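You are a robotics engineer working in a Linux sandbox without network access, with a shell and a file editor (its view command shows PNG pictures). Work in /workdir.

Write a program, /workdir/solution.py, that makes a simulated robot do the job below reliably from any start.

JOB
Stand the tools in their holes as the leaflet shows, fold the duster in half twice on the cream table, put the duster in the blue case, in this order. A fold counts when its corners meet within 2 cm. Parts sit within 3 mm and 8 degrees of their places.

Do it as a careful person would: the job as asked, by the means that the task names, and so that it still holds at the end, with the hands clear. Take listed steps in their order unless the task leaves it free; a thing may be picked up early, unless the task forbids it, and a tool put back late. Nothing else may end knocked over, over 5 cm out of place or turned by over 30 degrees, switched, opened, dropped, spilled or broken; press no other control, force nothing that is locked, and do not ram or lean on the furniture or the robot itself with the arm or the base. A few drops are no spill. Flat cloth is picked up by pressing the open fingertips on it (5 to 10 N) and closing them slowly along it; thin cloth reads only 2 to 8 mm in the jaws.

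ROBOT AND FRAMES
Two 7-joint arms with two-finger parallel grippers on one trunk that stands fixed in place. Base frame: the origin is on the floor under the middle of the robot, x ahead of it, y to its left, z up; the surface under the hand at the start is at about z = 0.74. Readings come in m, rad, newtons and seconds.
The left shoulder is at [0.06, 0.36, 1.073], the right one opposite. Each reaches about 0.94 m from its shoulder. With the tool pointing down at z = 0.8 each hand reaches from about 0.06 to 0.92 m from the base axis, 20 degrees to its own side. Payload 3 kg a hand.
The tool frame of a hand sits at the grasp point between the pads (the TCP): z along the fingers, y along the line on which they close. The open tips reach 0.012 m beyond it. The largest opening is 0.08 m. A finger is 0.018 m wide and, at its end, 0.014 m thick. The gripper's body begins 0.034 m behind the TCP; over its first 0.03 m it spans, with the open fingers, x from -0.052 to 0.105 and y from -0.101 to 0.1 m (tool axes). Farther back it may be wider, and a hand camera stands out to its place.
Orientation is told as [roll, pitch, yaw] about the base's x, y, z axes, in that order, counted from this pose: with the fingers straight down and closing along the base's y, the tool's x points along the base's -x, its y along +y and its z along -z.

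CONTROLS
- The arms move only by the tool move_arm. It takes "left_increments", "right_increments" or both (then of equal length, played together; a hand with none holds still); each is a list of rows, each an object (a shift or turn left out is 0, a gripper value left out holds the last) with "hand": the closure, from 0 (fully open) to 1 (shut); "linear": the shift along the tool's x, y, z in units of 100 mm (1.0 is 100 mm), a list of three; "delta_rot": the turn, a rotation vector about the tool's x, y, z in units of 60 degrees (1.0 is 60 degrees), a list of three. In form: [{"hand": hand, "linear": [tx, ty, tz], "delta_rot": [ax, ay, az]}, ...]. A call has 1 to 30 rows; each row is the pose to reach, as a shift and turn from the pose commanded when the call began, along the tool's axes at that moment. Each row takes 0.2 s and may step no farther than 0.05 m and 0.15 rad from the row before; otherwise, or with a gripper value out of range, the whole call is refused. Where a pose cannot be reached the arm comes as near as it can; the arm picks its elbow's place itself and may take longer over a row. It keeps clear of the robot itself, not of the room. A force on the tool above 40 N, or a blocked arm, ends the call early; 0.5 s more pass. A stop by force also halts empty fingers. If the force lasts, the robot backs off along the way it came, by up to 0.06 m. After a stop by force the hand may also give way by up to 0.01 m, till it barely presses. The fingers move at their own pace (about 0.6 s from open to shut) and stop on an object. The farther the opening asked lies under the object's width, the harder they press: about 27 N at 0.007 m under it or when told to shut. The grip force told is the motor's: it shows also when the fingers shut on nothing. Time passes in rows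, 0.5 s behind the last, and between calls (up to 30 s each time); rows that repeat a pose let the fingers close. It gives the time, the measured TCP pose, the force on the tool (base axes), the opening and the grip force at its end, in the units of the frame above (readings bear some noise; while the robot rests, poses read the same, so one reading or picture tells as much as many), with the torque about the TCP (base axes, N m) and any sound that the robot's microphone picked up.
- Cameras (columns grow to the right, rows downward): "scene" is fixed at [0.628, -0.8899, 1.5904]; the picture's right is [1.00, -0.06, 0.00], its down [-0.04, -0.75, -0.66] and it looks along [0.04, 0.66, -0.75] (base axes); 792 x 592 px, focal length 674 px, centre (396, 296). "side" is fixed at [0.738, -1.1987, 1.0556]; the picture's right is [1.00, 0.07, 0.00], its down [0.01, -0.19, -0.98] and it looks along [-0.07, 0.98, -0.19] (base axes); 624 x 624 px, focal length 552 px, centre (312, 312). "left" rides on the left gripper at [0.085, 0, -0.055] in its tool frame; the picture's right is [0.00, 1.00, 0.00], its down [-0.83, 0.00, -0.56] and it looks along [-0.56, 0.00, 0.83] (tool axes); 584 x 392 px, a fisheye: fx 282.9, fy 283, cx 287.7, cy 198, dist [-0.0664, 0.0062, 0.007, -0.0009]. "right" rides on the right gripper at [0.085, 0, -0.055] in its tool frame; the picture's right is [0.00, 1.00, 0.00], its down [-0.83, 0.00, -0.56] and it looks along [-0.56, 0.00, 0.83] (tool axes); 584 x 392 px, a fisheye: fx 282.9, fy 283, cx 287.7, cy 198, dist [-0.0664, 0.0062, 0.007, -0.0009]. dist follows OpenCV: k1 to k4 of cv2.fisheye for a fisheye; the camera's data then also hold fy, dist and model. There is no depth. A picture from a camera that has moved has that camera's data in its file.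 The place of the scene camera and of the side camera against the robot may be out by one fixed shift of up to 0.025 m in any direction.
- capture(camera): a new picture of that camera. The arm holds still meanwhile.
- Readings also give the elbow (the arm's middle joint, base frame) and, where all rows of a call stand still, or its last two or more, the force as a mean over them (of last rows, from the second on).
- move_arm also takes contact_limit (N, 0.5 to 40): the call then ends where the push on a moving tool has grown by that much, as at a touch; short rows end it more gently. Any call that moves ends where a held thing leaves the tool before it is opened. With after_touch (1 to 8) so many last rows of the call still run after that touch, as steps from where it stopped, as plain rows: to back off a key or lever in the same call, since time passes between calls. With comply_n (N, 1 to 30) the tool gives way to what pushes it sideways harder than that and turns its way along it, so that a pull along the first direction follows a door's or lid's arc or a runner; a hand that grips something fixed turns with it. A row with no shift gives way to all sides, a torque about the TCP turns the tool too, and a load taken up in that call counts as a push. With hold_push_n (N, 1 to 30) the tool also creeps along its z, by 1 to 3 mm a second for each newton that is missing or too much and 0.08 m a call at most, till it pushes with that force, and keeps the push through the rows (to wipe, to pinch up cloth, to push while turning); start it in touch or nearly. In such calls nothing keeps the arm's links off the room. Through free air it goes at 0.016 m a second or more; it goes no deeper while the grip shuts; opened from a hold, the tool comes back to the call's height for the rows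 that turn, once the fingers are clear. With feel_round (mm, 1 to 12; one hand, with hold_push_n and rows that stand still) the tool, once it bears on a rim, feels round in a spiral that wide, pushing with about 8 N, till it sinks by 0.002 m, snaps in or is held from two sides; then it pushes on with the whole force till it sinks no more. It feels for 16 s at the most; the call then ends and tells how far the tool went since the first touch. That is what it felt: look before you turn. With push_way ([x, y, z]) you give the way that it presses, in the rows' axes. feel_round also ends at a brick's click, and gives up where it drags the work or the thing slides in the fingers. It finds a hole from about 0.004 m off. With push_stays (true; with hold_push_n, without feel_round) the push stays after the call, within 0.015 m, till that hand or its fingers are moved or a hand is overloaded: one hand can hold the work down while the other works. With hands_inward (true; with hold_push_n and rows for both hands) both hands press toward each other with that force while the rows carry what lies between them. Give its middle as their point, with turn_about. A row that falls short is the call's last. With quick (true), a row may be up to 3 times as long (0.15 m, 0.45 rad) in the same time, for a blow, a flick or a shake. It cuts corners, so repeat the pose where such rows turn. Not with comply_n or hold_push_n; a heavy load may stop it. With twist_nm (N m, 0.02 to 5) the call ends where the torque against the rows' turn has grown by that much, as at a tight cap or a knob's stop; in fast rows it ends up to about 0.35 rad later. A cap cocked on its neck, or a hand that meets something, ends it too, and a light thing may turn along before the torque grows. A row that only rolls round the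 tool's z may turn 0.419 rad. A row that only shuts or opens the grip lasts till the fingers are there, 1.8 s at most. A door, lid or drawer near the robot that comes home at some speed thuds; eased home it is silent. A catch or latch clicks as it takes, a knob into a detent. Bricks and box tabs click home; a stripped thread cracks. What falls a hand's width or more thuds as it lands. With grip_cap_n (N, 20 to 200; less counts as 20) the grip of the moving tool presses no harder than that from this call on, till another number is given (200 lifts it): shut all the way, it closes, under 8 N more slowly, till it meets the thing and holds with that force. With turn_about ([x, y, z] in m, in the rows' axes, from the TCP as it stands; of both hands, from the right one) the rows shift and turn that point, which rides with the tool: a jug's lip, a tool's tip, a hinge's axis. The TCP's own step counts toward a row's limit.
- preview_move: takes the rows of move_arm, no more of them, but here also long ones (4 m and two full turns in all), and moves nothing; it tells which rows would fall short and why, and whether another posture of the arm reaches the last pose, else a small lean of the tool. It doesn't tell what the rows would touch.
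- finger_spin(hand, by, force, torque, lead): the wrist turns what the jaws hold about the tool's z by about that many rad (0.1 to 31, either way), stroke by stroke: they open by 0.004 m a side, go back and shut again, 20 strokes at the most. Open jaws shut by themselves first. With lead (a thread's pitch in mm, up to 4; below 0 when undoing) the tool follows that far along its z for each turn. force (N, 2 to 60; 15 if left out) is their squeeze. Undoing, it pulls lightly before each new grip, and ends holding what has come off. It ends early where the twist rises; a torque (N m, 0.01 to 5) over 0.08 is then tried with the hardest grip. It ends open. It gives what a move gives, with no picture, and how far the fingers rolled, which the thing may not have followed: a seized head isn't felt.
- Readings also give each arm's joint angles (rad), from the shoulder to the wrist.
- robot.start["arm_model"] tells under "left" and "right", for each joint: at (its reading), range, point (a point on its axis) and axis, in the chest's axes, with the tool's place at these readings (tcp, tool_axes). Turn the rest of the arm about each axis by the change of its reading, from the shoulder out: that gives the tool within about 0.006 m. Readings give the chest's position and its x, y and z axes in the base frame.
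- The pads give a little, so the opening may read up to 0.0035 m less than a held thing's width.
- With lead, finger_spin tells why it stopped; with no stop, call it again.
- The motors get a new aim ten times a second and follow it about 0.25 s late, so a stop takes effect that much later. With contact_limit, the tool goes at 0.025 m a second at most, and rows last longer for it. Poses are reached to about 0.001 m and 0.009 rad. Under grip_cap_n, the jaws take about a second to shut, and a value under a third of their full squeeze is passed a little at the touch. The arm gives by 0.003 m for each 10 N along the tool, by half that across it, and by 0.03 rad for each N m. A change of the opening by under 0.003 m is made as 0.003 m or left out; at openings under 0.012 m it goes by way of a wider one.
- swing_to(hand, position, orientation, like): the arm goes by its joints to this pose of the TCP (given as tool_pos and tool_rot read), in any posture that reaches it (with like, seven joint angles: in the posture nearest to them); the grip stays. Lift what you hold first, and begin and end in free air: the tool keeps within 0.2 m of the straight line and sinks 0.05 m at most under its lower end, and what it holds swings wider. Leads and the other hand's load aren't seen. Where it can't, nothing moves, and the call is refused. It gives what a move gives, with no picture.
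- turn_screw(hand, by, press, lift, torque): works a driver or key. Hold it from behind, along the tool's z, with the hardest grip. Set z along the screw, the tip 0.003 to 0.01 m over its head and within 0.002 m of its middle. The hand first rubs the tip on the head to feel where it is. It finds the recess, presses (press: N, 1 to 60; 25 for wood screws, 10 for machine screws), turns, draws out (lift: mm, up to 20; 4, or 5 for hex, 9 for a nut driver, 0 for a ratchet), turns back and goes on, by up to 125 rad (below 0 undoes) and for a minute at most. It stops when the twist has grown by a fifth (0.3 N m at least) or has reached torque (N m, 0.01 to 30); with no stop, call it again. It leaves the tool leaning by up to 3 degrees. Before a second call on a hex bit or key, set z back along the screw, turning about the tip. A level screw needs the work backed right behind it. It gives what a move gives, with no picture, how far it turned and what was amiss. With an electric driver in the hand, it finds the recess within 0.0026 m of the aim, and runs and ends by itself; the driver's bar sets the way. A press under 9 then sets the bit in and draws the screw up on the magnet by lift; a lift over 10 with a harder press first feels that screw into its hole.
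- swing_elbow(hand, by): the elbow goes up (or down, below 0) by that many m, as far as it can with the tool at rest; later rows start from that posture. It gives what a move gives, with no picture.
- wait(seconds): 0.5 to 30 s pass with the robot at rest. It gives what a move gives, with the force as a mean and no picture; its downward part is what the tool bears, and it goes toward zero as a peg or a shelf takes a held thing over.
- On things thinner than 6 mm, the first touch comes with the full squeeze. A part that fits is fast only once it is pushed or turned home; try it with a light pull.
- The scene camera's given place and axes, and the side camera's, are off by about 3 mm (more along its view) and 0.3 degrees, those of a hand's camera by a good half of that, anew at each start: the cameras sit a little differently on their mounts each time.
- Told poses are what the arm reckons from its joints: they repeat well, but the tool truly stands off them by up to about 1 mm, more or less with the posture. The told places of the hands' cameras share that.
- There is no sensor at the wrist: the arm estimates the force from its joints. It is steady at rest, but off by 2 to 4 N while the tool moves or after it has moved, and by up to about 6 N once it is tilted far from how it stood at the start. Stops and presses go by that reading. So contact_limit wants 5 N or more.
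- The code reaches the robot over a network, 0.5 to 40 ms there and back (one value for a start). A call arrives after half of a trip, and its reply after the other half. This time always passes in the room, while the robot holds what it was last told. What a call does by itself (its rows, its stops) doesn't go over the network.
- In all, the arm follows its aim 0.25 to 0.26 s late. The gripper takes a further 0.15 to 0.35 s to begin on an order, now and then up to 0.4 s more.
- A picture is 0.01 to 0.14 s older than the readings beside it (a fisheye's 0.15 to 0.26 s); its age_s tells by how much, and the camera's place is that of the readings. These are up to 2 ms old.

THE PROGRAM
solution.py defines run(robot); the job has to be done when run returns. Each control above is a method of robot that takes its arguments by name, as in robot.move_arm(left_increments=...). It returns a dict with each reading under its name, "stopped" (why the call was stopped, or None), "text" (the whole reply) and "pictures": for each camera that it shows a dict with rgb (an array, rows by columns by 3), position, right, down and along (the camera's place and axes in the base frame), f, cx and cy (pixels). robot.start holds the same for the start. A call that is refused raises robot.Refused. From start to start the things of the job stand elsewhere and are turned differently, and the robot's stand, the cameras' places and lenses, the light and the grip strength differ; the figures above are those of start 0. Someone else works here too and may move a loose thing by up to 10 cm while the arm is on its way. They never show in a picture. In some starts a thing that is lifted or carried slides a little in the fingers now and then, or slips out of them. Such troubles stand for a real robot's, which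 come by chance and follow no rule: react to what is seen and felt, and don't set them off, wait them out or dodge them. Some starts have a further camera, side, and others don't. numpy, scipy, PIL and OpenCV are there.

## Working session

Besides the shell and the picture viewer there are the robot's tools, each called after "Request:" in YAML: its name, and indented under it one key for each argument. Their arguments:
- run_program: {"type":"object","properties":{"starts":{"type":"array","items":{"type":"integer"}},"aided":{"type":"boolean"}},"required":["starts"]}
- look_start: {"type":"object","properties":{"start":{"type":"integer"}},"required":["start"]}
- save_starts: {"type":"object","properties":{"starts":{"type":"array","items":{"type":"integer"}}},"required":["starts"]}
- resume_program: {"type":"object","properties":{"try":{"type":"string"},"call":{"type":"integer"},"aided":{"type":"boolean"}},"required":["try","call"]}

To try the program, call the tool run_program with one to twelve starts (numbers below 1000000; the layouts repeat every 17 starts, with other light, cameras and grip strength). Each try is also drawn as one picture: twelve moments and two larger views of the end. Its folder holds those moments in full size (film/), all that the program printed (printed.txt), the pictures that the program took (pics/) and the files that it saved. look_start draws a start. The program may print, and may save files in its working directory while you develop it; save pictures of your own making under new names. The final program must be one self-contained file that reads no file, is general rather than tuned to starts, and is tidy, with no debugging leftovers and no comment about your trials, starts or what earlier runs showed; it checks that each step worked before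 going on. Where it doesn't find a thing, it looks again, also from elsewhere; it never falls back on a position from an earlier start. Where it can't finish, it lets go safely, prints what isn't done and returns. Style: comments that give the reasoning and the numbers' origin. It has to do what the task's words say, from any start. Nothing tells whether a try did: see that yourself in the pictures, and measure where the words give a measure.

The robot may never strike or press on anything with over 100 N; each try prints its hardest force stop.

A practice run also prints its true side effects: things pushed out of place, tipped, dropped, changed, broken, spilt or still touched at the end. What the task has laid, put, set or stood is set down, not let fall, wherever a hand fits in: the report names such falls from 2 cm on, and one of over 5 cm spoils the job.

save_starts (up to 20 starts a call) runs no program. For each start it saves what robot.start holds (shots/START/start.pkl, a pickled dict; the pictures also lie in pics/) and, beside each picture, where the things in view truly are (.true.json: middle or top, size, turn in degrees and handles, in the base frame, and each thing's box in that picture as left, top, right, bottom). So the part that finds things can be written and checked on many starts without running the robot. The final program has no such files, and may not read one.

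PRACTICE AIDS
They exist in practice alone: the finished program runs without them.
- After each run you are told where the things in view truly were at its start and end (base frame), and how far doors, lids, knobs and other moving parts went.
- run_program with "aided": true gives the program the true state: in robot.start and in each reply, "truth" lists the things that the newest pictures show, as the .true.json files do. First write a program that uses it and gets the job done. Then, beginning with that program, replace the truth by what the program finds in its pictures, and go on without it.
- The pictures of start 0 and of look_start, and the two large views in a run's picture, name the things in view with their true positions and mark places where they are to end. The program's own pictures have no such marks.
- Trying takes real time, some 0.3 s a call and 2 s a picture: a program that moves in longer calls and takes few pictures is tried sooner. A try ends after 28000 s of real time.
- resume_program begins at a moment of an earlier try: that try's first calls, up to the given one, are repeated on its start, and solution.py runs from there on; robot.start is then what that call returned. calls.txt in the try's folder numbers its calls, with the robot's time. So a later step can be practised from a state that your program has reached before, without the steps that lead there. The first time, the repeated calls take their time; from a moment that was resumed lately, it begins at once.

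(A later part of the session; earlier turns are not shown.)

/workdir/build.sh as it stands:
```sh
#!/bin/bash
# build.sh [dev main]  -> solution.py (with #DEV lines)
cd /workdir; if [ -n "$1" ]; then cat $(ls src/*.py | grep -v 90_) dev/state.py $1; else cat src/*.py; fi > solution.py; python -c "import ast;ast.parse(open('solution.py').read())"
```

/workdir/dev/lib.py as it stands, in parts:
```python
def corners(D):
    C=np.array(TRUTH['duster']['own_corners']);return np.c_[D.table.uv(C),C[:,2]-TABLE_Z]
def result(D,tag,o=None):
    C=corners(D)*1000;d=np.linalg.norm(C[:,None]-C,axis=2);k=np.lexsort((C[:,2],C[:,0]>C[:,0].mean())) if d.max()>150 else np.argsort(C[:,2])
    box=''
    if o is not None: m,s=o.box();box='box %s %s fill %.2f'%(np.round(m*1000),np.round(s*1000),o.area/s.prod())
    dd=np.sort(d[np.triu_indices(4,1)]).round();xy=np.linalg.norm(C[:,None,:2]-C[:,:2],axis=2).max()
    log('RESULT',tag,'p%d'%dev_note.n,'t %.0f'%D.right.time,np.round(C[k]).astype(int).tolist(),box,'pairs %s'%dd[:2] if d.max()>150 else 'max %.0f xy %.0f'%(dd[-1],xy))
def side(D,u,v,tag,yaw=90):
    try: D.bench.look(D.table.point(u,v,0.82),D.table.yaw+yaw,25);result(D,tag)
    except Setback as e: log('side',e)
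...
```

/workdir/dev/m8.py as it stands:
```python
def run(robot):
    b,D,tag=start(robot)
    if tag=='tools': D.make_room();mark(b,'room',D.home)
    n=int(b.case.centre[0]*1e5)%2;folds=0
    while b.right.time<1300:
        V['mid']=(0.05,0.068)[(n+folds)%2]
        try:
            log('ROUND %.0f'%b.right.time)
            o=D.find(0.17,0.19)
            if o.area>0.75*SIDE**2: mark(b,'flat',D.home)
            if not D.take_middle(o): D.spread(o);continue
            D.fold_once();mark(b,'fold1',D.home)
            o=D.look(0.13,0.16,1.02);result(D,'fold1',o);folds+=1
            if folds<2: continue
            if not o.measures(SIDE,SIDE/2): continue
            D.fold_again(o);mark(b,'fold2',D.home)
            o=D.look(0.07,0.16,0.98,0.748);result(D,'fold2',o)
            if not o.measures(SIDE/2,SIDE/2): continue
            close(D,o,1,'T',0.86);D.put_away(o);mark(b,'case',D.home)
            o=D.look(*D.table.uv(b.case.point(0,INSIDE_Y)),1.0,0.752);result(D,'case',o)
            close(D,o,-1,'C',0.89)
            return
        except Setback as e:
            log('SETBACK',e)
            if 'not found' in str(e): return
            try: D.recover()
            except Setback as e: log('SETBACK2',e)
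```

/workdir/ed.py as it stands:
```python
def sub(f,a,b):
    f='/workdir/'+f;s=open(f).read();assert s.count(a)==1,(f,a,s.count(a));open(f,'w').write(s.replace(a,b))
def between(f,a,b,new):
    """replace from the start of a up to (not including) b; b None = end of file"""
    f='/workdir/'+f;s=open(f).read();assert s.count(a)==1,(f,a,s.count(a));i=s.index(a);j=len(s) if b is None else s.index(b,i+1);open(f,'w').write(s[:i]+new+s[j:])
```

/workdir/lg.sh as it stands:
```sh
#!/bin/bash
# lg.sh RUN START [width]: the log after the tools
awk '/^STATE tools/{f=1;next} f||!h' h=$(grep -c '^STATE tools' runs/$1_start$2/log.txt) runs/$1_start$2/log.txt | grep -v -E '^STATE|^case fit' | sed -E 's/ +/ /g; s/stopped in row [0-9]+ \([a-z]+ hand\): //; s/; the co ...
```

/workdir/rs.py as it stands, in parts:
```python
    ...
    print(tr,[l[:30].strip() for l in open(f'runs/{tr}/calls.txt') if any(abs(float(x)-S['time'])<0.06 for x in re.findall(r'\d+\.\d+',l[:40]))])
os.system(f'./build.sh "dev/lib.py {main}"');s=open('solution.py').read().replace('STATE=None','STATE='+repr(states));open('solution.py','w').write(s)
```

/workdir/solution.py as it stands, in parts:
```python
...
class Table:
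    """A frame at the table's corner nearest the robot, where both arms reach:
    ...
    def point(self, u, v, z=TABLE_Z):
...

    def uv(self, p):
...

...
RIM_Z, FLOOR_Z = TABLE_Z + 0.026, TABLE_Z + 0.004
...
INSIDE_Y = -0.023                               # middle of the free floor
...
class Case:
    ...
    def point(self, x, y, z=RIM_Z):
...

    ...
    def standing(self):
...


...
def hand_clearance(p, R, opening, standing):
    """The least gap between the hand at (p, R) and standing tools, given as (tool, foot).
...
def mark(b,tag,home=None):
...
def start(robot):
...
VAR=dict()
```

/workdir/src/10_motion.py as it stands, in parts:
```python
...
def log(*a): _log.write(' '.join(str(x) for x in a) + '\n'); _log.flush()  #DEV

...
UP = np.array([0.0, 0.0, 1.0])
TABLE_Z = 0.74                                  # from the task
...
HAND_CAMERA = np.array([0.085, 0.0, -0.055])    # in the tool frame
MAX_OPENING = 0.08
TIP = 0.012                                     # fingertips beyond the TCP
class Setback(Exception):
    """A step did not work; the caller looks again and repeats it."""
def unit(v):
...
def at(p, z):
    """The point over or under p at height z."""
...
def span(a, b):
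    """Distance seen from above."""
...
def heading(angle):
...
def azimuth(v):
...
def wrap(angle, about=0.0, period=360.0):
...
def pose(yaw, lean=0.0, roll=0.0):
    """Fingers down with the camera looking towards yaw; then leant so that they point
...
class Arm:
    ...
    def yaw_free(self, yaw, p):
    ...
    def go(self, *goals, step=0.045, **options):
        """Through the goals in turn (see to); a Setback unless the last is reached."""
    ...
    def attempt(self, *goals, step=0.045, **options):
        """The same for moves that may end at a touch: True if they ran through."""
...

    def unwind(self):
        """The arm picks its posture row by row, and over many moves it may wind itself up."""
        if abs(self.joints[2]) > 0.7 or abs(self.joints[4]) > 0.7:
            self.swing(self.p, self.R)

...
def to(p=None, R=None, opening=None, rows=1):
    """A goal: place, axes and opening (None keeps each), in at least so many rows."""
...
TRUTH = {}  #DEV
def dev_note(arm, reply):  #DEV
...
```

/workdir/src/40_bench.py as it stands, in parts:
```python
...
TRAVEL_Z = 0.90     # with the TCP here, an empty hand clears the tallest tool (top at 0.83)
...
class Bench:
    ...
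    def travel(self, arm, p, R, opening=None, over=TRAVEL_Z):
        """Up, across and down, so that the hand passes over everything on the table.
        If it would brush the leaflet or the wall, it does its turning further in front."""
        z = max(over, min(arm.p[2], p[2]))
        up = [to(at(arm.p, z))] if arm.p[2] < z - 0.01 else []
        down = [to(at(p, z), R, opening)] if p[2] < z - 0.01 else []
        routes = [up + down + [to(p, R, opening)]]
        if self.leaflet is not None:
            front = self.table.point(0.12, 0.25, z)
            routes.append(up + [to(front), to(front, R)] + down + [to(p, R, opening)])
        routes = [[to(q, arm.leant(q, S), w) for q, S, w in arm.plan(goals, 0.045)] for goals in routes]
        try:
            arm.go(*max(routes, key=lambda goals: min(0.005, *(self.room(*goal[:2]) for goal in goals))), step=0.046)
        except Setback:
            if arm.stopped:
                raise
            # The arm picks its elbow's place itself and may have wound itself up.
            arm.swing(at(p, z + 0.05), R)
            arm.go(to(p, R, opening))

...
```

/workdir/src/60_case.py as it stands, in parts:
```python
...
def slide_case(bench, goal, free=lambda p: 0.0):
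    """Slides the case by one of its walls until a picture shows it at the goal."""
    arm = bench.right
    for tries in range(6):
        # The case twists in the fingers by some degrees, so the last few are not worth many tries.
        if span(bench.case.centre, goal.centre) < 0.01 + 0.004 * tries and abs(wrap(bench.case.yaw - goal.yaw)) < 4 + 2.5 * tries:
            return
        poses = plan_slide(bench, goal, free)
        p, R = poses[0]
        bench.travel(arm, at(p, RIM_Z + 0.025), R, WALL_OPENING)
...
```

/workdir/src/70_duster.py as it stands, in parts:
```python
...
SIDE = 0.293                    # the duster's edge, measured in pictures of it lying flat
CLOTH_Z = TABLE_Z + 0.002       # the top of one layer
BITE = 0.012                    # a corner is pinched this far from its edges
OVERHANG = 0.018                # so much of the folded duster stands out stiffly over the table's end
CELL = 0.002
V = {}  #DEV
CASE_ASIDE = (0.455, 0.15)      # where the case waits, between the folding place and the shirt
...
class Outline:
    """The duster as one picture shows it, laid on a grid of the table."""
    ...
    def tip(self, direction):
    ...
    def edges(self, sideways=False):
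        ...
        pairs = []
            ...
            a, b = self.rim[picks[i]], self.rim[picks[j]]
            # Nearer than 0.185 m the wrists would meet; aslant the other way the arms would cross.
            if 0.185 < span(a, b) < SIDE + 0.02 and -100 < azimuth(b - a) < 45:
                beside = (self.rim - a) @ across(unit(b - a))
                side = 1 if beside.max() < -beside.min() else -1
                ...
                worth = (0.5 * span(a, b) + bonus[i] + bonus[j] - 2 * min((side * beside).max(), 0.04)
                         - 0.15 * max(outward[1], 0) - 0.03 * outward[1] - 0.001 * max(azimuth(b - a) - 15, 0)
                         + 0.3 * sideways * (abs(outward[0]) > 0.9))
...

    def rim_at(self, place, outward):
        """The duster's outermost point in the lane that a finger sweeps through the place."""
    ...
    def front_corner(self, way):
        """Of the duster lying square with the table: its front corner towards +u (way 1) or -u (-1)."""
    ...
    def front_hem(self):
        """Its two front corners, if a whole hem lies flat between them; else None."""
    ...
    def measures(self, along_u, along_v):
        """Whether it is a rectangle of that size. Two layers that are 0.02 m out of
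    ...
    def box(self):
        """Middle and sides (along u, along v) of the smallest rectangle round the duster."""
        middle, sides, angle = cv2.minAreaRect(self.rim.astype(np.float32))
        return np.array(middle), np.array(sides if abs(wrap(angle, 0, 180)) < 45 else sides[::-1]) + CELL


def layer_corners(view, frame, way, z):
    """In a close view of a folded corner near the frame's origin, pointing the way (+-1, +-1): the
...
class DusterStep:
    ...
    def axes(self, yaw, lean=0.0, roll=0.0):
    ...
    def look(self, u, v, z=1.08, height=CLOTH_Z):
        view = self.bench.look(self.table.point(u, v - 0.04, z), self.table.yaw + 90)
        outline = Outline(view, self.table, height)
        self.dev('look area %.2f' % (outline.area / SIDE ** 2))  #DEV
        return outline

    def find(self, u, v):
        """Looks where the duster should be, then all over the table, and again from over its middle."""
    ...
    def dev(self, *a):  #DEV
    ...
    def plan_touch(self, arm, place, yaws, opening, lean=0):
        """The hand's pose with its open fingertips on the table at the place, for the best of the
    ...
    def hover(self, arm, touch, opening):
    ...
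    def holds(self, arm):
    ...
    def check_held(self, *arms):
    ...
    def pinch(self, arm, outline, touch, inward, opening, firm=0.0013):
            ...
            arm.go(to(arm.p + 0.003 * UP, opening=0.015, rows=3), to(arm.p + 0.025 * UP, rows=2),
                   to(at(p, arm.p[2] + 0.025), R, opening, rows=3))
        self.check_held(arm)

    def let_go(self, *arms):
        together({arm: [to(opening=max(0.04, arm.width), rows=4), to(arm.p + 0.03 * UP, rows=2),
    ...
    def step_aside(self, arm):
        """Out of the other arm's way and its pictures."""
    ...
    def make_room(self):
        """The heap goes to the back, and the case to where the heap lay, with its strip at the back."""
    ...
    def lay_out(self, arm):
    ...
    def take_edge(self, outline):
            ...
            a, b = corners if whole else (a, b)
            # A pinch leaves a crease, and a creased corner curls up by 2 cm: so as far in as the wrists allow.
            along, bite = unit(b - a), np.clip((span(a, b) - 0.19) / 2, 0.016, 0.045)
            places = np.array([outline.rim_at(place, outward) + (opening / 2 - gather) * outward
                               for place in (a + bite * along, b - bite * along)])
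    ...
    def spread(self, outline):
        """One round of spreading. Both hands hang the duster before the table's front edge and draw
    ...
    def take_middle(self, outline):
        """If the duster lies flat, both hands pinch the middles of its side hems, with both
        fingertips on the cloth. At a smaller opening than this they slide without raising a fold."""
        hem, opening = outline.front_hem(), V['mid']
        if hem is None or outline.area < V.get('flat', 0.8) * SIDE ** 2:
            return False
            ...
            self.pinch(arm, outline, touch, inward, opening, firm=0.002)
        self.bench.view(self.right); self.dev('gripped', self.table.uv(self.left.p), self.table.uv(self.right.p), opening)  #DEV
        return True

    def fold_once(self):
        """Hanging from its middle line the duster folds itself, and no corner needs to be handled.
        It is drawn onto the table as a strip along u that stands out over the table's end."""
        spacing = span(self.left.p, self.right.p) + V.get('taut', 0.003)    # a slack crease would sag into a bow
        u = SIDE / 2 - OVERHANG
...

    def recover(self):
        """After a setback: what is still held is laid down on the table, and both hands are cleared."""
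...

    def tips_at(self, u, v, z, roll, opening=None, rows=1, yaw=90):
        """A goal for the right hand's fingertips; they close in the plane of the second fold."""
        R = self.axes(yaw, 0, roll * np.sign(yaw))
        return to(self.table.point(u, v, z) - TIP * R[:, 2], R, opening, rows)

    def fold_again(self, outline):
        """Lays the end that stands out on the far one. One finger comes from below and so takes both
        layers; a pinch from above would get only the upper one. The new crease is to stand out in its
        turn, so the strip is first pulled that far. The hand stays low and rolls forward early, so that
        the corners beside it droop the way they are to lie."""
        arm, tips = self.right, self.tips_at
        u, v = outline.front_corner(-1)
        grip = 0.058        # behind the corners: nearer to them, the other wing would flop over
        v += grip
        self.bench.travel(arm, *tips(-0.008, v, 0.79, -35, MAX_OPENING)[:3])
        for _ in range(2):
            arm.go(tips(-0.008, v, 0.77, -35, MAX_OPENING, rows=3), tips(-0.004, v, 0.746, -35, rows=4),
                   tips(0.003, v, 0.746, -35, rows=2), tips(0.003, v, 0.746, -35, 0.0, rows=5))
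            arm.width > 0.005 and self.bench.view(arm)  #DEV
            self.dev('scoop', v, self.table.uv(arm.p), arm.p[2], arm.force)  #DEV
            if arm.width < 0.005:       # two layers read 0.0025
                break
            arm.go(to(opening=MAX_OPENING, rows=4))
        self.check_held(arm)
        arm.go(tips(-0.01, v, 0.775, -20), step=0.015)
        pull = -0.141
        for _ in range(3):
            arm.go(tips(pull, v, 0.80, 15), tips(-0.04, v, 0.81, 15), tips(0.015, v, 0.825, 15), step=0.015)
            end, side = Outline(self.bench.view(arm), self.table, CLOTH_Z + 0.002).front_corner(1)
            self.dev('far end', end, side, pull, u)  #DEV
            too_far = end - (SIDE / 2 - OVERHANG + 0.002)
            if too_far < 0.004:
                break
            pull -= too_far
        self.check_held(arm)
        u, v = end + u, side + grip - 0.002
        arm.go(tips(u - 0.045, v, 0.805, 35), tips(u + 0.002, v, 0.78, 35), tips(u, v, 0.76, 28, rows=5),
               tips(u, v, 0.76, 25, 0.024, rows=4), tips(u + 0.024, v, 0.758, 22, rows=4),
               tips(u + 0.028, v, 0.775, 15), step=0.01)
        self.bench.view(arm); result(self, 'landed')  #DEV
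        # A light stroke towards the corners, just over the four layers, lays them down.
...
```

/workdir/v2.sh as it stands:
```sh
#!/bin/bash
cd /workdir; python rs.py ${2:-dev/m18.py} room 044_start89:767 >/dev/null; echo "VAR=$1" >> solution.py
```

View /workdir/v/a.png

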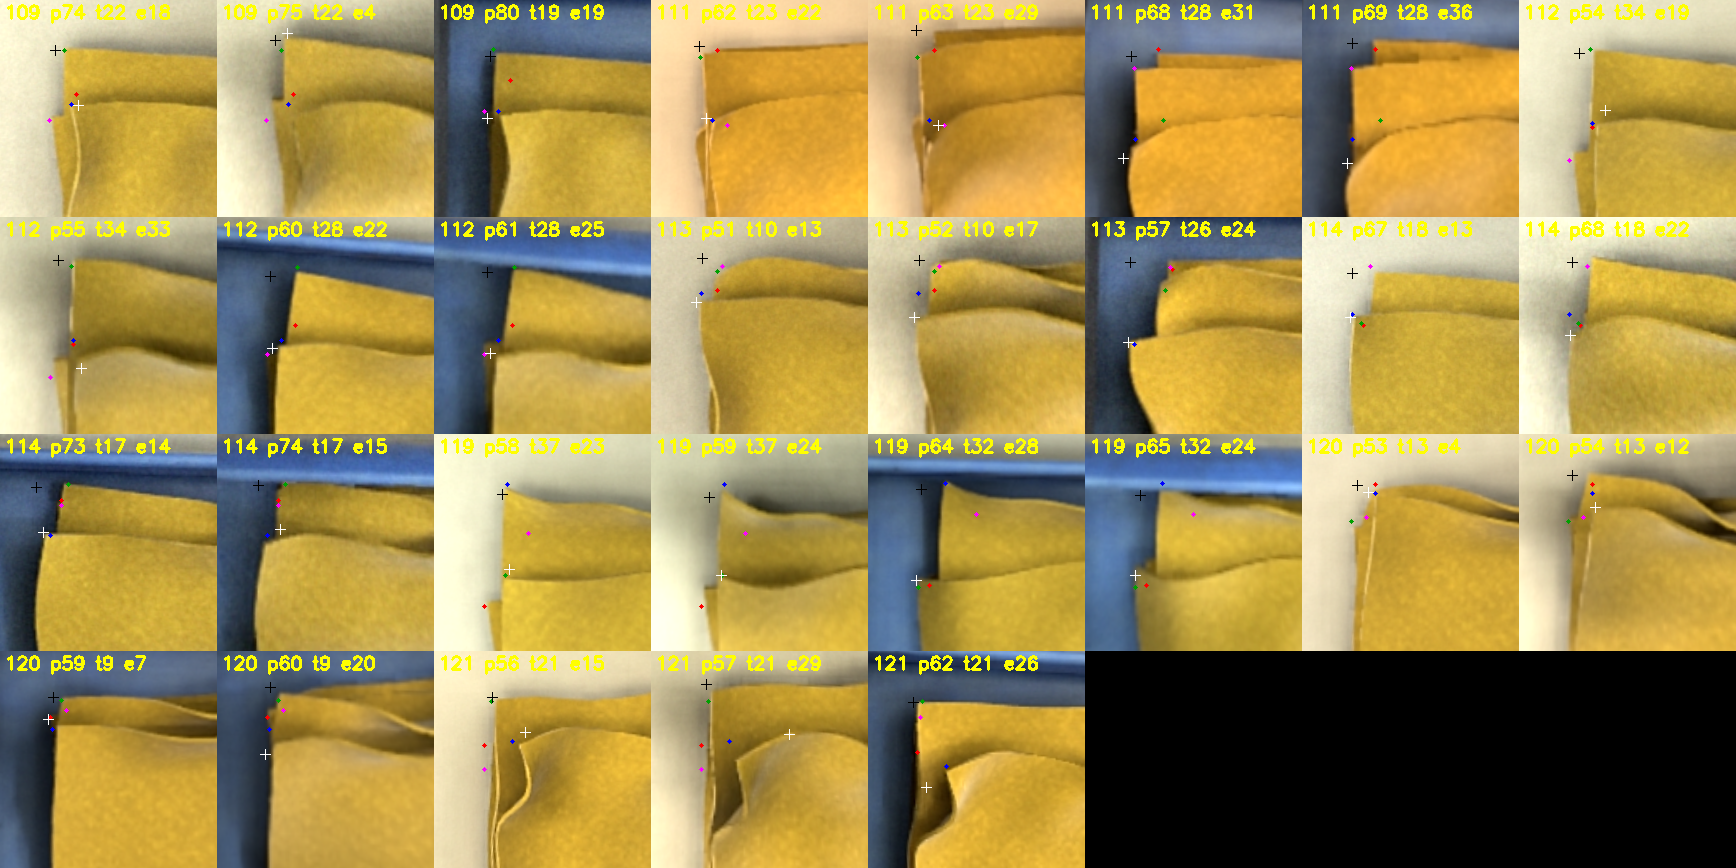

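```bash
cd /workdir; cp src/70_duster.py dev/old70f.py; python - <<'E'
from ed import *
f='src/70_duster.py'
sub(f,'''            # A pinch leaves a crease, and a creased corner curls up by 2 cm: so as far in as the wrists allow.
            along, bite = unit(b - a), np.clip((span(a, b) - 0.19) / 2, 0.016, 0.045)
''','''            along, bite = unit(b - a), BITE if whole else BITE + 0.004      # a heap's tips are round
''')
sub(f,'''            # Nearer than 0.185 m the wrists would meet; aslant the other way the arms would cross.
            if 0.185 < span(a, b) < SIDE + 0.02 and -100 < azimuth(b - a) < 45:
''','''            # Nearer than 0.185 m the wrists would meet, or 0.22 m with one hand behind
            # the other; aslant the other way the arms would cross.
            slant = azimuth(b - a)
            if np.interp(slant, (-80, -50), (0.22, 0.185)) < span(a, b) < SIDE + 0.02 and -100 < slant < 45:
''')
sub(f,"0.001 * max(azimuth(b - a) - 15, 0)","0.001 * max(slant - 15, 0)")
sub(f,'''        outline = Outline(view, self.table, height)
''','''        if z > 1.05:
            self.right.unwind()
        outline = Outline(view, self.table, height)
''')
sub(f,'''                   to(at(p, arm.p[2] + 0.025), R, opening, rows=3))
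        self.check_held(arm)
''','''                   to(at(p, arm.p[2] + 0.025), R, opening, rows=3))
        arm.go(to(arm.p + 0.003 * UP))      # left pressing, it would trip the other arm's force stop
        self.check_held(arm)
''')
sub(f,"outline.front_hem(), V['mid']","outline.front_hem(), 0.05")
sub(f,"V.get('flat', 0.8)","0.85")
sub(f,"V.get('taut', 0.003)","0.003")
sub(f,"        self.bench.view(self.right); self.dev('gripped', self.table.uv(self.left.p), self.table.uv(self.right.p), opening)  #DEV\n","")
between(f,'    def recover(self):',None,'''    def tips_at(self, u, v, z, roll, opening=None, rows=1, yaw=90):
        """A goal for the right hand's fingertips; they close in the plane of the second fold."""
        R = self.axes(yaw, 0, roll * np.sign(yaw))
        return to(self.table.point(u, v, z) - TIP * R[:, 2], R, opening, rows)

    def scoop(self, outline, v, yaw):
        """Takes all layers where they stand out over the table's end; a pinch from above would get
        only the upper one. The lower finger rises beside the table and lifts them, then stays there
        while the upper one comes down: closing from both sides would push the layers out of step."""
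        arm = self.right
        outside = min(outline.rim_at(np.array([0.0, v]), np.array([-1.0, 0.0]))[0] - 0.014, -0.032)

        def lower_tip(u, z, roll, opening, rows=1):
            half = opening / 2 * heading(-roll)
            return self.tips_at(u + half[0], v, z + half[1], roll, opening, rows, yaw)

        self.bench.travel(arm, *lower_tip(outside, 0.78, -35, MAX_OPENING)[:3])
        # The flatter the better, but where the robot stands close to the table its own base is in the way.
        for roll in (-65, -58, -50, -42, -35):
            if arm.attempt(lower_tip(outside, 0.712, roll, MAX_OPENING), step=0.02):
                break
        arm.go(lower_tip(-SCOOP_GAP, 0.712, roll, MAX_OPENING, rows=3), lower_tip(-SCOOP_GAP, 0.745, roll, MAX_OPENING, rows=4),
               *(lower_tip(-SCOOP_GAP, 0.745, roll, w) for w in np.arange(0.072, 0.012, -0.008)),
               lower_tip(-SCOOP_GAP, 0.745, roll, 0.016, rows=2), lower_tip(-SCOOP_GAP, 0.745, roll, 0.0, rows=3), to())
        self.bench.view(arm); self.dev('scoop', '%.3f %.3f' % (v, outside), roll, arm.force)  #DEV
        self.check_held(arm)

    def fold_again(self, outline):
        """Lays the end that stands out on the far one. The new crease is to stand out in its turn,
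        so the strip is first pulled that far. The hand stays low and rolls forward early, so that
        the corners beside it droop the way they are to lie."""
        arm, tips = self.right, self.tips_at
        u, v = outline.front_corner(-1)
        grip, bite = 0.058, -u - SCOOP_GAP      # nearer to the corners, the other wing would flop over
        v += grip
        if not 0.006 < bite < 0.03:
            raise Setback('the strip does not stand out as it should')
        self.scoop(outline, v, 90)
        arm.go(tips(-0.012, v, 0.775, -25), step=0.015)
        pull = -0.156 + bite
        for _ in range(3):
            arm.go(tips(pull, v, 0.80, 15), tips(-0.04, v, 0.81, 15), tips(0.015, v, 0.825, 15), step=0.015)
            end, side = Outline(self.bench.view(arm), self.table, CLOTH_Z + 0.002).front_corner(1)
            self.dev('far end', '%.3f %.3f %.3f %.3f' % (end, side, pull, bite))  #DEV
            too_far = end - (SIDE / 2 - OVERHANG + 0.004)
            if too_far > 0.03:
                raise Setback('the lower layer has stayed behind')
            if too_far < 0.004:
                break
            pull -= too_far
        self.check_held(arm)
        u, v = end - bite + V.get('land', 0.001), side + grip - 0.002
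        arm.go(tips(u - 0.045, v, 0.805, 35), tips(u + 0.002, v, 0.78, 35), tips(u, v, 0.76, 28, rows=5),
               tips(u, v, 0.76, 25, 0.024, rows=4), tips(u + 0.024, v, 0.758, 22, rows=4),
               tips(u + 0.028, v, 0.775, 15), step=0.01)
        self.bench.view(arm); result(self, 'landed')  #DEV
        # A light stroke towards the corners, just over the four layers, lays them down.
        arm.attempt(tips(end - 0.07, side + 0.022, 0.78, 0, 0.0), tips(end - 0.06, side + 0.017, 0.751, 0),
                    tips(end + 0.015, side + 0.01, 0.75, 0), step=0.008)
        arm.go(to(arm.p + 0.03 * UP, rows=2), to(at(arm.p, 0.87), opening=MAX_OPENING), step=0.025)

    # -- checking the corners

    def layers(self, outline, way, z):
        """Looks closely at the corner that points that way: the place of the top layer's
        corner, and the step from there to the outermost of the layers under it."""
        arm, table = self.right, self.table
        frame = Table(table.point(*outline.tip(way)), table.yaw + outline.box()[2])
        for height, yaw in itertools.product((0.88, 0.90, 0.92, 0.94), (90, 45, 0)):
            R = self.axes(yaw, -18)
            p = at(frame.corner, height) - R @ HAND_CAMERA
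            if arm.yaw_free(table.yaw + yaw, p) and hand_clearance(p, R, MAX_OPENING, self.bench.case.standing()) > 0.012:
                break
        view = self.bench.look(at(frame.corner, height), table.yaw + yaw)
        top, outer = (table.uv(frame.point(*corner)) for corner in layer_corners(view, frame, way, z))
        result(self, 'close%s' % ('S' if z < 0.748 else 'T' if z < 0.754 else 'C'), None, 'est %s' % np.round(1000 * (outer - top)))  #DEV
        return top, outer - top

    def stroke(self, start, shift):
        """The shut fingertips draw the upper half over the lower one."""
        arm = self.right
        self.hover(arm, self.plan_touch(arm, start, (90, 60, 120, 30, 0), 0.0), 0.0)
        floor = FLOOR_Z if start[0] > 0.3 else TABLE_Z
        goal = self.table.point(*(start + shift)) - self.table.point(*start)
        V['n'] = V.get('n', 0) + 1; kind = (V['n'] + int(self.bench.case.centre[0] * 1e5)) % 3  #DEV
        if kind == 0:
            arm.attempt(to(at(arm.p, floor + TIP + 0.007), rows=8), contact_limit=6)
            z = arm.p[2] - floor - TIP  #DEV
            arm.attempt(to(arm.p + goal, rows=8), to())
        else:
            arm.attempt(to(at(arm.p, floor + TIP + 0.007), rows=8), contact_limit=6)
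            arm.attempt(to(rows=3), to(arm.p + goal, rows=8), to(), hold_push_n=(2, 5)[kind - 1], push_way=(arm.R.T @ -UP).tolist())
            z = arm.p[2] - floor - TIP  #DEV
        log('stroke', kind, start, shift, 'z %.4f' % z, arm.force)  #DEV
        arm.go(to(arm.p + 0.004 * UP, rows=2), to(arm.p + 0.03 * UP, rows=2), to(at(arm.p, TRAVEL_Z - 0.03), opening=MAX_OPENING))

    def square_up(self, outline, way, z):
        """By how much the layers of the twice folded duster are out of step, after up to two strokes."""
        for strokes_left in (2, 1, 0):
            top, step = self.layers(outline, way, z)
            if np.linalg.norm(step) < 0.009 or not strokes_left:
                return np.linalg.norm(step)
            self.stroke(top - 0.035 * np.array(way), step - 0.003 * unit(step))

    # -- putting it into the case

    def put_away(self, outline):
        """Takes all four layers at the middle of the crease and tows the duster, lying flat, round and
        over the case's wall; lifted by one point it would collapse."""
        arm, table, case = self.right, self.table, self.bench.case
        v = np.median(outline.points[outline.points[:, 0] < 0.03, 1])
        self.scoop(outline, v, -90)
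        arm.go(self.tips_at(-0.01, v, 0.77, -30, yaw=-90), step=0.01)
        # The duster turns about a point 0.09 m behind the grip, which is steered onto the case's middle line.
        inside = Table(case.point(0, INSIDE_Y), case.yaw)
        pivot, course, goals = inside.uv(arm.p + 0.09 * table.U), 180 + wrap(table.yaw - case.yaw), []
        while pivot[0] + 0.09 < 0.046 or course > 45:
            steer = np.clip(azimuth((0.08, -pivot[1])) - course, -7, 7)
            course += steer
            pivot += heading(course)[:2] * (0.004 if abs(steer) == 7 else 0.008)
            x, y = pivot + 0.09 * heading(course)[:2]
            z = np.interp(x, (-0.2, -0.13, -0.03, 0.048), (0.775, 0.805, 0.805, 0.768))
            goals.append(to(inside.point(x, y, z), pose(case.yaw + course + 90, 0, 15)))
        arm.go(*goals)
        self.check_held(arm)
        arm.attempt(to(opening=0.024, rows=4), to(arm.p + 0.01 * inside.U + 0.015 * UP, rows=2),
                    to(at(arm.p + 0.01 * inside.U, TRAVEL_Z), opening=MAX_OPENING))

    # -- the two steps as a whole

    def recover(self):
        """After a setback: what is still held is laid down on the table, and both hands are cleared."""
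        arms = self.right, self.left
        holder = next((arm for arm in arms if self.holds(arm) and arm.p[2] > TABLE_Z + 0.03), None)
        for arm in arms:
            if arm is not holder:
                arm.attempt(to(opening=MAX_OPENING, rows=4))
        for arm in arms:
            try:
                if arm is holder:
                    self.step_aside(arm.other)
                    self.lay_out(arm)
                self.step_aside(arm)
            except Setback as setback:
                log('SETBACK2', setback)  #DEV
                # Over the table the duster may be let go anywhere; before it, the hand first comes back.
                u, v = self.table.uv(arm.p)
                arm.attempt(to(self.table.point(max(u, 0.1), max(v, 0.1), arm.p[2] + 0.02)))
                arm.attempt(to(opening=MAX_OPENING, rows=4))
                arm.rise()

    def expect(self, condition, complaint):
        if not condition:
            raise Setback(complaint)

    def fold_and_store(self, outline, leeway):
        """From the duster held flat by both hands to the duster in the case. Corners may be 0.02 m apart;
        each stage may add a few mm, so the earlier ones are held to less."""
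        self.fold_once()
        mark(self.bench, 'fold1', self.home)  #DEV
        outline = self.look(0.13, 0.16, 1.02)
        result(self, 'fold1', outline)  #DEV
        self.expect(outline.measures(SIDE, SIDE / 2), 'the first fold is not a plain strip')
        for way in ((1, -1), (-1, -1)):
            step = self.layers(outline, way, CLOTH_Z + 0.002)[1]
            self.expect(np.linalg.norm(step) < 0.012 + leeway, 'the corners of the first fold do not meet')
        self.fold_again(outline)
        mark(self.bench, 'fold2', self.home)  #DEV
        outline = self.look(0.07, 0.16, 0.98, TABLE_Z + 0.008)
        result(self, 'fold2', outline)  #DEV
        self.expect(outline.measures(SIDE / 2, SIDE / 2), 'the second fold is not a plain square')
        self.expect(self.square_up(outline, (1, -1), TABLE_Z + 0.011) < 0.013 + leeway, 'the corners of the second fold do not meet')
        self.put_away(outline)
        mark(self.bench, 'case', self.home)  #DEV
        middle = self.table.uv(self.bench.case.point(0, INSIDE_Y))
        outline = self.look(*middle, 1.0, FLOOR_Z + 0.008)
        result(self, 'case', outline)  #DEV
        self.expect(outline.measures(SIDE / 2, SIDE / 2) and span(outline.box()[0], middle) < 0.03, 'the duster does not lie square in the case')
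        self.expect(self.square_up(outline, (-1, 1), FLOOR_Z + 0.012) < 0.015 + leeway / 2, 'the corners have parted in the case')

    def run(self):
        """A fold that is not good is shaken out and made anew: spreading works from any lay."""
        folds = 0
        for _ in range(60):
            if self.right.time > V.get('until', 9999): break  #DEV
            try:
                log('ROUND %.0f' % self.right.time)  #DEV
                outline = self.find(0.17, 0.19)
                if self.take_middle(outline):
                    folds += 1
                    return self.fold_and_store(outline, min(0.0007 * (folds - 1), 0.004))
                self.spread(outline)
            except Setback as setback:
                log('SETBACK', setback)  #DEV
                self.recover()
        raise Setback('no fold came out with its corners together')
''')
sub(f,"CELL = 0.002\n","SCOOP_GAP = 0.003               # between the table's end and a fingertip that rises beside it\nCELL = 0.002\n")
sub(f,'''        """Middle and sides (along u, along v) of the smallest rectangle round the duster."""''','''        """Middle, sides (along u, along v) and yaw of the smallest rectangle round the duster."""''')
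sub(f,"else sides[::-1]) + CELL\n","else sides[::-1]) + CELL, wrap(angle, 0, 90)\n")
sub('src/10_motion.py','''    def unwind(self):''','''    def rise(self, z=0.95):
        """Straight up, as far as the arm gets in a few tries."""
        for _ in range(4):
            if self.p[2] > z - 0.02 or self.attempt(to(at(self.p, z)), step=0.025):
                break

    def unwind(self):''')
sub('src/40_bench.py','''            if arm.stopped:
                raise
            # The arm picks its elbow's place itself and may have wound itself up.
            arm.swing''','''            # The arm picks its elbow's place itself and may have wound itself up. A swing may sink by 0.05 m.
            if arm.stopped:
                raise
            arm.rise()
            if arm.p[2] < 0.85:
                raise
            arm.swing''')
open('dev/lib.py','w').write('''def corners(D):
    C=np.array(TRUTH['duster']['own_corners']);return np.c_[D.table.uv(C),C[:,2]-TABLE_Z]
def result(D,tag,o=None,more=''):
    box=''
    if o is not None: m,s,a=o.box();box='box %s %s %.0f fill %.2f'%(np.round(m*1000),np.round(s*1000),a,o.area/s.prod())
    if 'duster' not in TRUTH: return log('RESULT',tag,'p%d'%dev_note.n,'t %.0f'%D.right.time,box,more)
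    C=corners(D)*1000;d=np.linalg.norm(C[:,None]-C,axis=2);k=np.lexsort((C[:,2],C[:,0]>C[:,0].mean())) if d.max()>150 else np.argsort(C[:,2])
    dd=np.sort(d[np.triu_indices(4,1)]).round();xy=np.linalg.norm(C[:,None,:2]-C[:,:2],axis=2).max()
    log('RESULT',tag,'p%d'%dev_note.n,'t %.0f'%D.right.time,np.round(C[k]).astype(int).tolist(),box,more,'pairs %s'%dd[:2] if d.max()>150 else 'max %.0f xy %.0f'%(dd[-1],xy))
''')
open('dev/m8.py','w').write('''def run(robot):
    b,D,tag=start(robot);V['until']=1150
    try:
        if tag=='tools': D.make_room();mark(b,'room',D.home)
        D.run();log('DONE');D.right.rise()
    except Setback as e: log('GAVE UP',e)
''')
sub('src/60_case.py',"< 4 + 2.5 * tries","< 5 + 4 * tries")
E
sed -i 's/return \[\]//' /dev/null; grep -n "box()" src/*.py; ./build.sh "dev/lib.py dev/m8.py"; python -c "
import solution" && rm -f log.txt
```

```text
src/70_duster.py:124:        sides = self.box()[1]
src/70_duster.py:521:        frame = Table(table.point(*outline.tip(way)), table.yaw + outline.box()[2])
src/70_duster.py:631:        self.expect(outline.measures(SIDE / 2, SIDE / 2) and span(outline.box()[0], middle) < 0.03, 'the duster does not lie square in the case')
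sed: couldn't edit /dev/null: not a regular file
```

```bash
cd /workdir; cat > dev/m21.py <<'E'
def run(robot):
    V.update(VAR);b,D,tag=start(robot);log('VAR',VAR);D.fold_once=lambda:None
    try: D.fold_and_store(None,0.01)
    except Setback as e: log('SETBACK',e)
E
./v2.sh 'dict()' dev/m21.py
```

```text
(no output)
```

Request:
resume_program:
  try: "058_start89"
  call: 347
  aided: true

```text
start 89: the program ran to its end; ended at 896 s after 68 calls; force stops 0; side effects: none; picture: runs/071_start89/film.png
truly, at the start (base frame, m): blue case middle [0.447, -0.242, 0.753], turned -46.0 degrees; oiler middle [0.524, -0.049, 0.784], turned -44.0 degrees; drill chuck middle [0.635, -0.088, 0.766], turned 68.0 degrees; brass arbor middle [0.616, -0.138, 0.773], turned -44.0 degrees; chip brush middle [0.499, -0.025, 0.787], turned -44.0 degrees; marking crayon middle [0.595, -0.117, 0.781], turned -44.0 degrees; tommy bar middle [0.548, -0.073, 0.778], turned -44.0 degrees; duster middle [0.62, -0.355, 0.755], its own corners [[0.659, -0.246, 0.741], [0.687, -0.33, 0.741], [0.621, -0.457, 0.741], [0.51, -0.356, 0.741]], 33% lying open; cream table top [0.923, -0.47, 0.74], turned -45.0 degrees; blue case inside top [0.43, -0.258, 0.744], turned -46.0 degrees; tool block middle [0.558, -0.082, 0.749], turned -44.0 degrees
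truly, at the end (base frame, m): blue case middle [0.654, -0.451, 0.753], turned -44.0 degrees; oiler middle [0.665, -0.333, 0.784], turned -92.0 degrees; drill chuck middle [0.691, -0.357, 0.772], turned -18.0 degrees; brass arbor middle [0.715, -0.381, 0.773], turned -61.0 degrees; chip brush middle [0.736, -0.402, 0.787], turned -12.0 degrees; marking crayon middle [0.756, -0.42, 0.781], turned 10.0 degrees; tommy bar middle [0.775, -0.44, 0.778], turned 65.0 degrees; duster middle [0.623, -0.457, 0.748], its own corners [[0.624, -0.354, 0.752], [0.629, -0.364, 0.762], [0.619, -0.365, 0.745], [0.621, -0.361, 0.746]], 26% lying open; cream table top [0.923, -0.47, 0.74], turned -45.0 degrees; blue case inside top [0.638, -0.468, 0.744], turned -44.0 degrees; leaflet middle [0.941, -0.218, 0.873], turned -50.0 degrees; tool block middle [0.561, -0.082, 0.749], turned -45.0 degrees; blue work t-shirt middle [0.933, -0.569, 0.784], its own corners (two of the hem, then the upper outer ends) [[0.873, -0.64, 0.743], [0.928, -0.549, 0.742], [0.964, -0.714, 0.752], [0.843, -0.575, 0.741]], the middle of its top edge [1.032, -0.515, 0.745], 12% lying open
```

```bash
cd /workdir; ./lg.sh 071 89 230
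```

```text
VAR {}
[770 p1] look area 0.52 [[-13, 125, 0], [-8, 123, -6], [285, 121, 2], [282, 120, 3]] w 0.0798 0.0798 elb 1.38 1.39
RESULT fold1 p1 t 770 [[-8, 123, -6], [-13, 125, 0], [285, 121, 2], [282, 120, 3]] box [134. 190.] [306. 156.] 0 fill 0.93 pairs [3. 8.]
RESULT closeS p2 t 773 [[-8, 123, -6], [-13, 125, 0], [285, 121, 2], [282, 120, 3]] est [-2. -4.] pairs [3. 8.]
RESULT closeS p3 t 777 [[-8, 123, -6], [-13, 125, 0], [285, 121, 2], [282, 120, 3]] est [-3. -3.] pairs [3. 8.]
[787 p4] scoop 0.177 -0.032 -65 [-3.2 3.3 0.9] [[-15, 126, 5], [-7, 125, -7], [285, 121, 2], [282, 120, 3]] w 0.0798 0.0025 elb 1.38 1.27
[794 p5] far end 0.133 0.113 -0.142 0.014 [[32, 127, 91], [12, 123, 83], [132, 115, 3], [128, 115, 4]] w 0.0798 0.0025 elb 1.38 1.35
RESULT landed p6 t 801 [[132, 115, 1], [130, 113, 2], [142, 113, 10], [128, 115, 19]] max 18 xy 14
[813 p7] look area 0.26 [[142, 113, 9], [129, 114, 19], [132, 115, 1], [130, 113, 2]] w 0.0798 0.0800 elb 1.38 1.39
RESULT fold2 p7 t 813 [[132, 115, 1], [130, 113, 2], [142, 113, 9], [129, 114, 19]] box [ 65. 184.] [158. 156.] -1 fill 0.91 max 18 xy 13
RESULT closeT p8 t 815 [[132, 115, 1], [130, 113, 2], [142, 113, 9], [129, 114, 19]] est [ 6. -11.] max 18 xy 13
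stroke 2 [0.1005 0.1537] [ 0.0048 -0.008 ] z 0.0044 [-2.2 1.2 4.4]
RESULT closeT p9 t 830 [[132, 115, 1], [130, 113, 2], [143, 111, 5], [130, 107, 16]] est [ 4. -10.] max 17 xy 13
stroke 0 [0.1029 0.1471] [ 0.0031 -0.0068] z 0.0073 [-1.8 3.3 -0.4]
RESULT closeT p10 t 845 [[132, 115, 1], [130, 113, 2], [142, 110, 4], [130, 107, 16]] est [12. -3.] max 17 xy 13
[860 p11] scoop 0.180 -0.032 -65 [-3.4 2.4 0.8] [[139, 110, 6], [125, 108, 17], [132, 115, 1], [130, 113, 2]] w 0.0798 0.0035 elb 1.38 1.24
[892 p12] look area 0.26 [[362, 197, 12], [373, 193, 22], [367, 186, 5], [365, 190, 6]] w 0.0798 0.0798 elb 1.38 1.31
RESULT case p12 t 892 [[367, 186, 5], [365, 190, 6], [362, 197, 12], [373, 193, 22]] box [436. 120.] [150. 154.] 0 fill 0.95 max 20 xy 12
RESULT closeC p13 t 896 [[367, 186, 5], [365, 190, 6], [362, 197, 12], [373, 193, 22]] est [-6. 6.] max 20 xy 12
```

```bash
cd /workdir; python - <<'E'
from ed import *
f='src/70_duster.py'
sub(f,"pivot[0] + 0.09 < 0.046","pivot[0] + 0.09 < 0.05")
sub(f,"(-0.2, -0.13, -0.03, 0.048)","(-0.2, -0.13, -0.03, 0.052)")
sub(f,"(0.004 if abs(steer) == 7 else 0.008)","(0.004 if abs(steer) == 7 or pivot[0] > -0.05 else 0.008)")
E
./build.sh "dev/lib.py dev/m8.py"
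```

```text
(no output)
```

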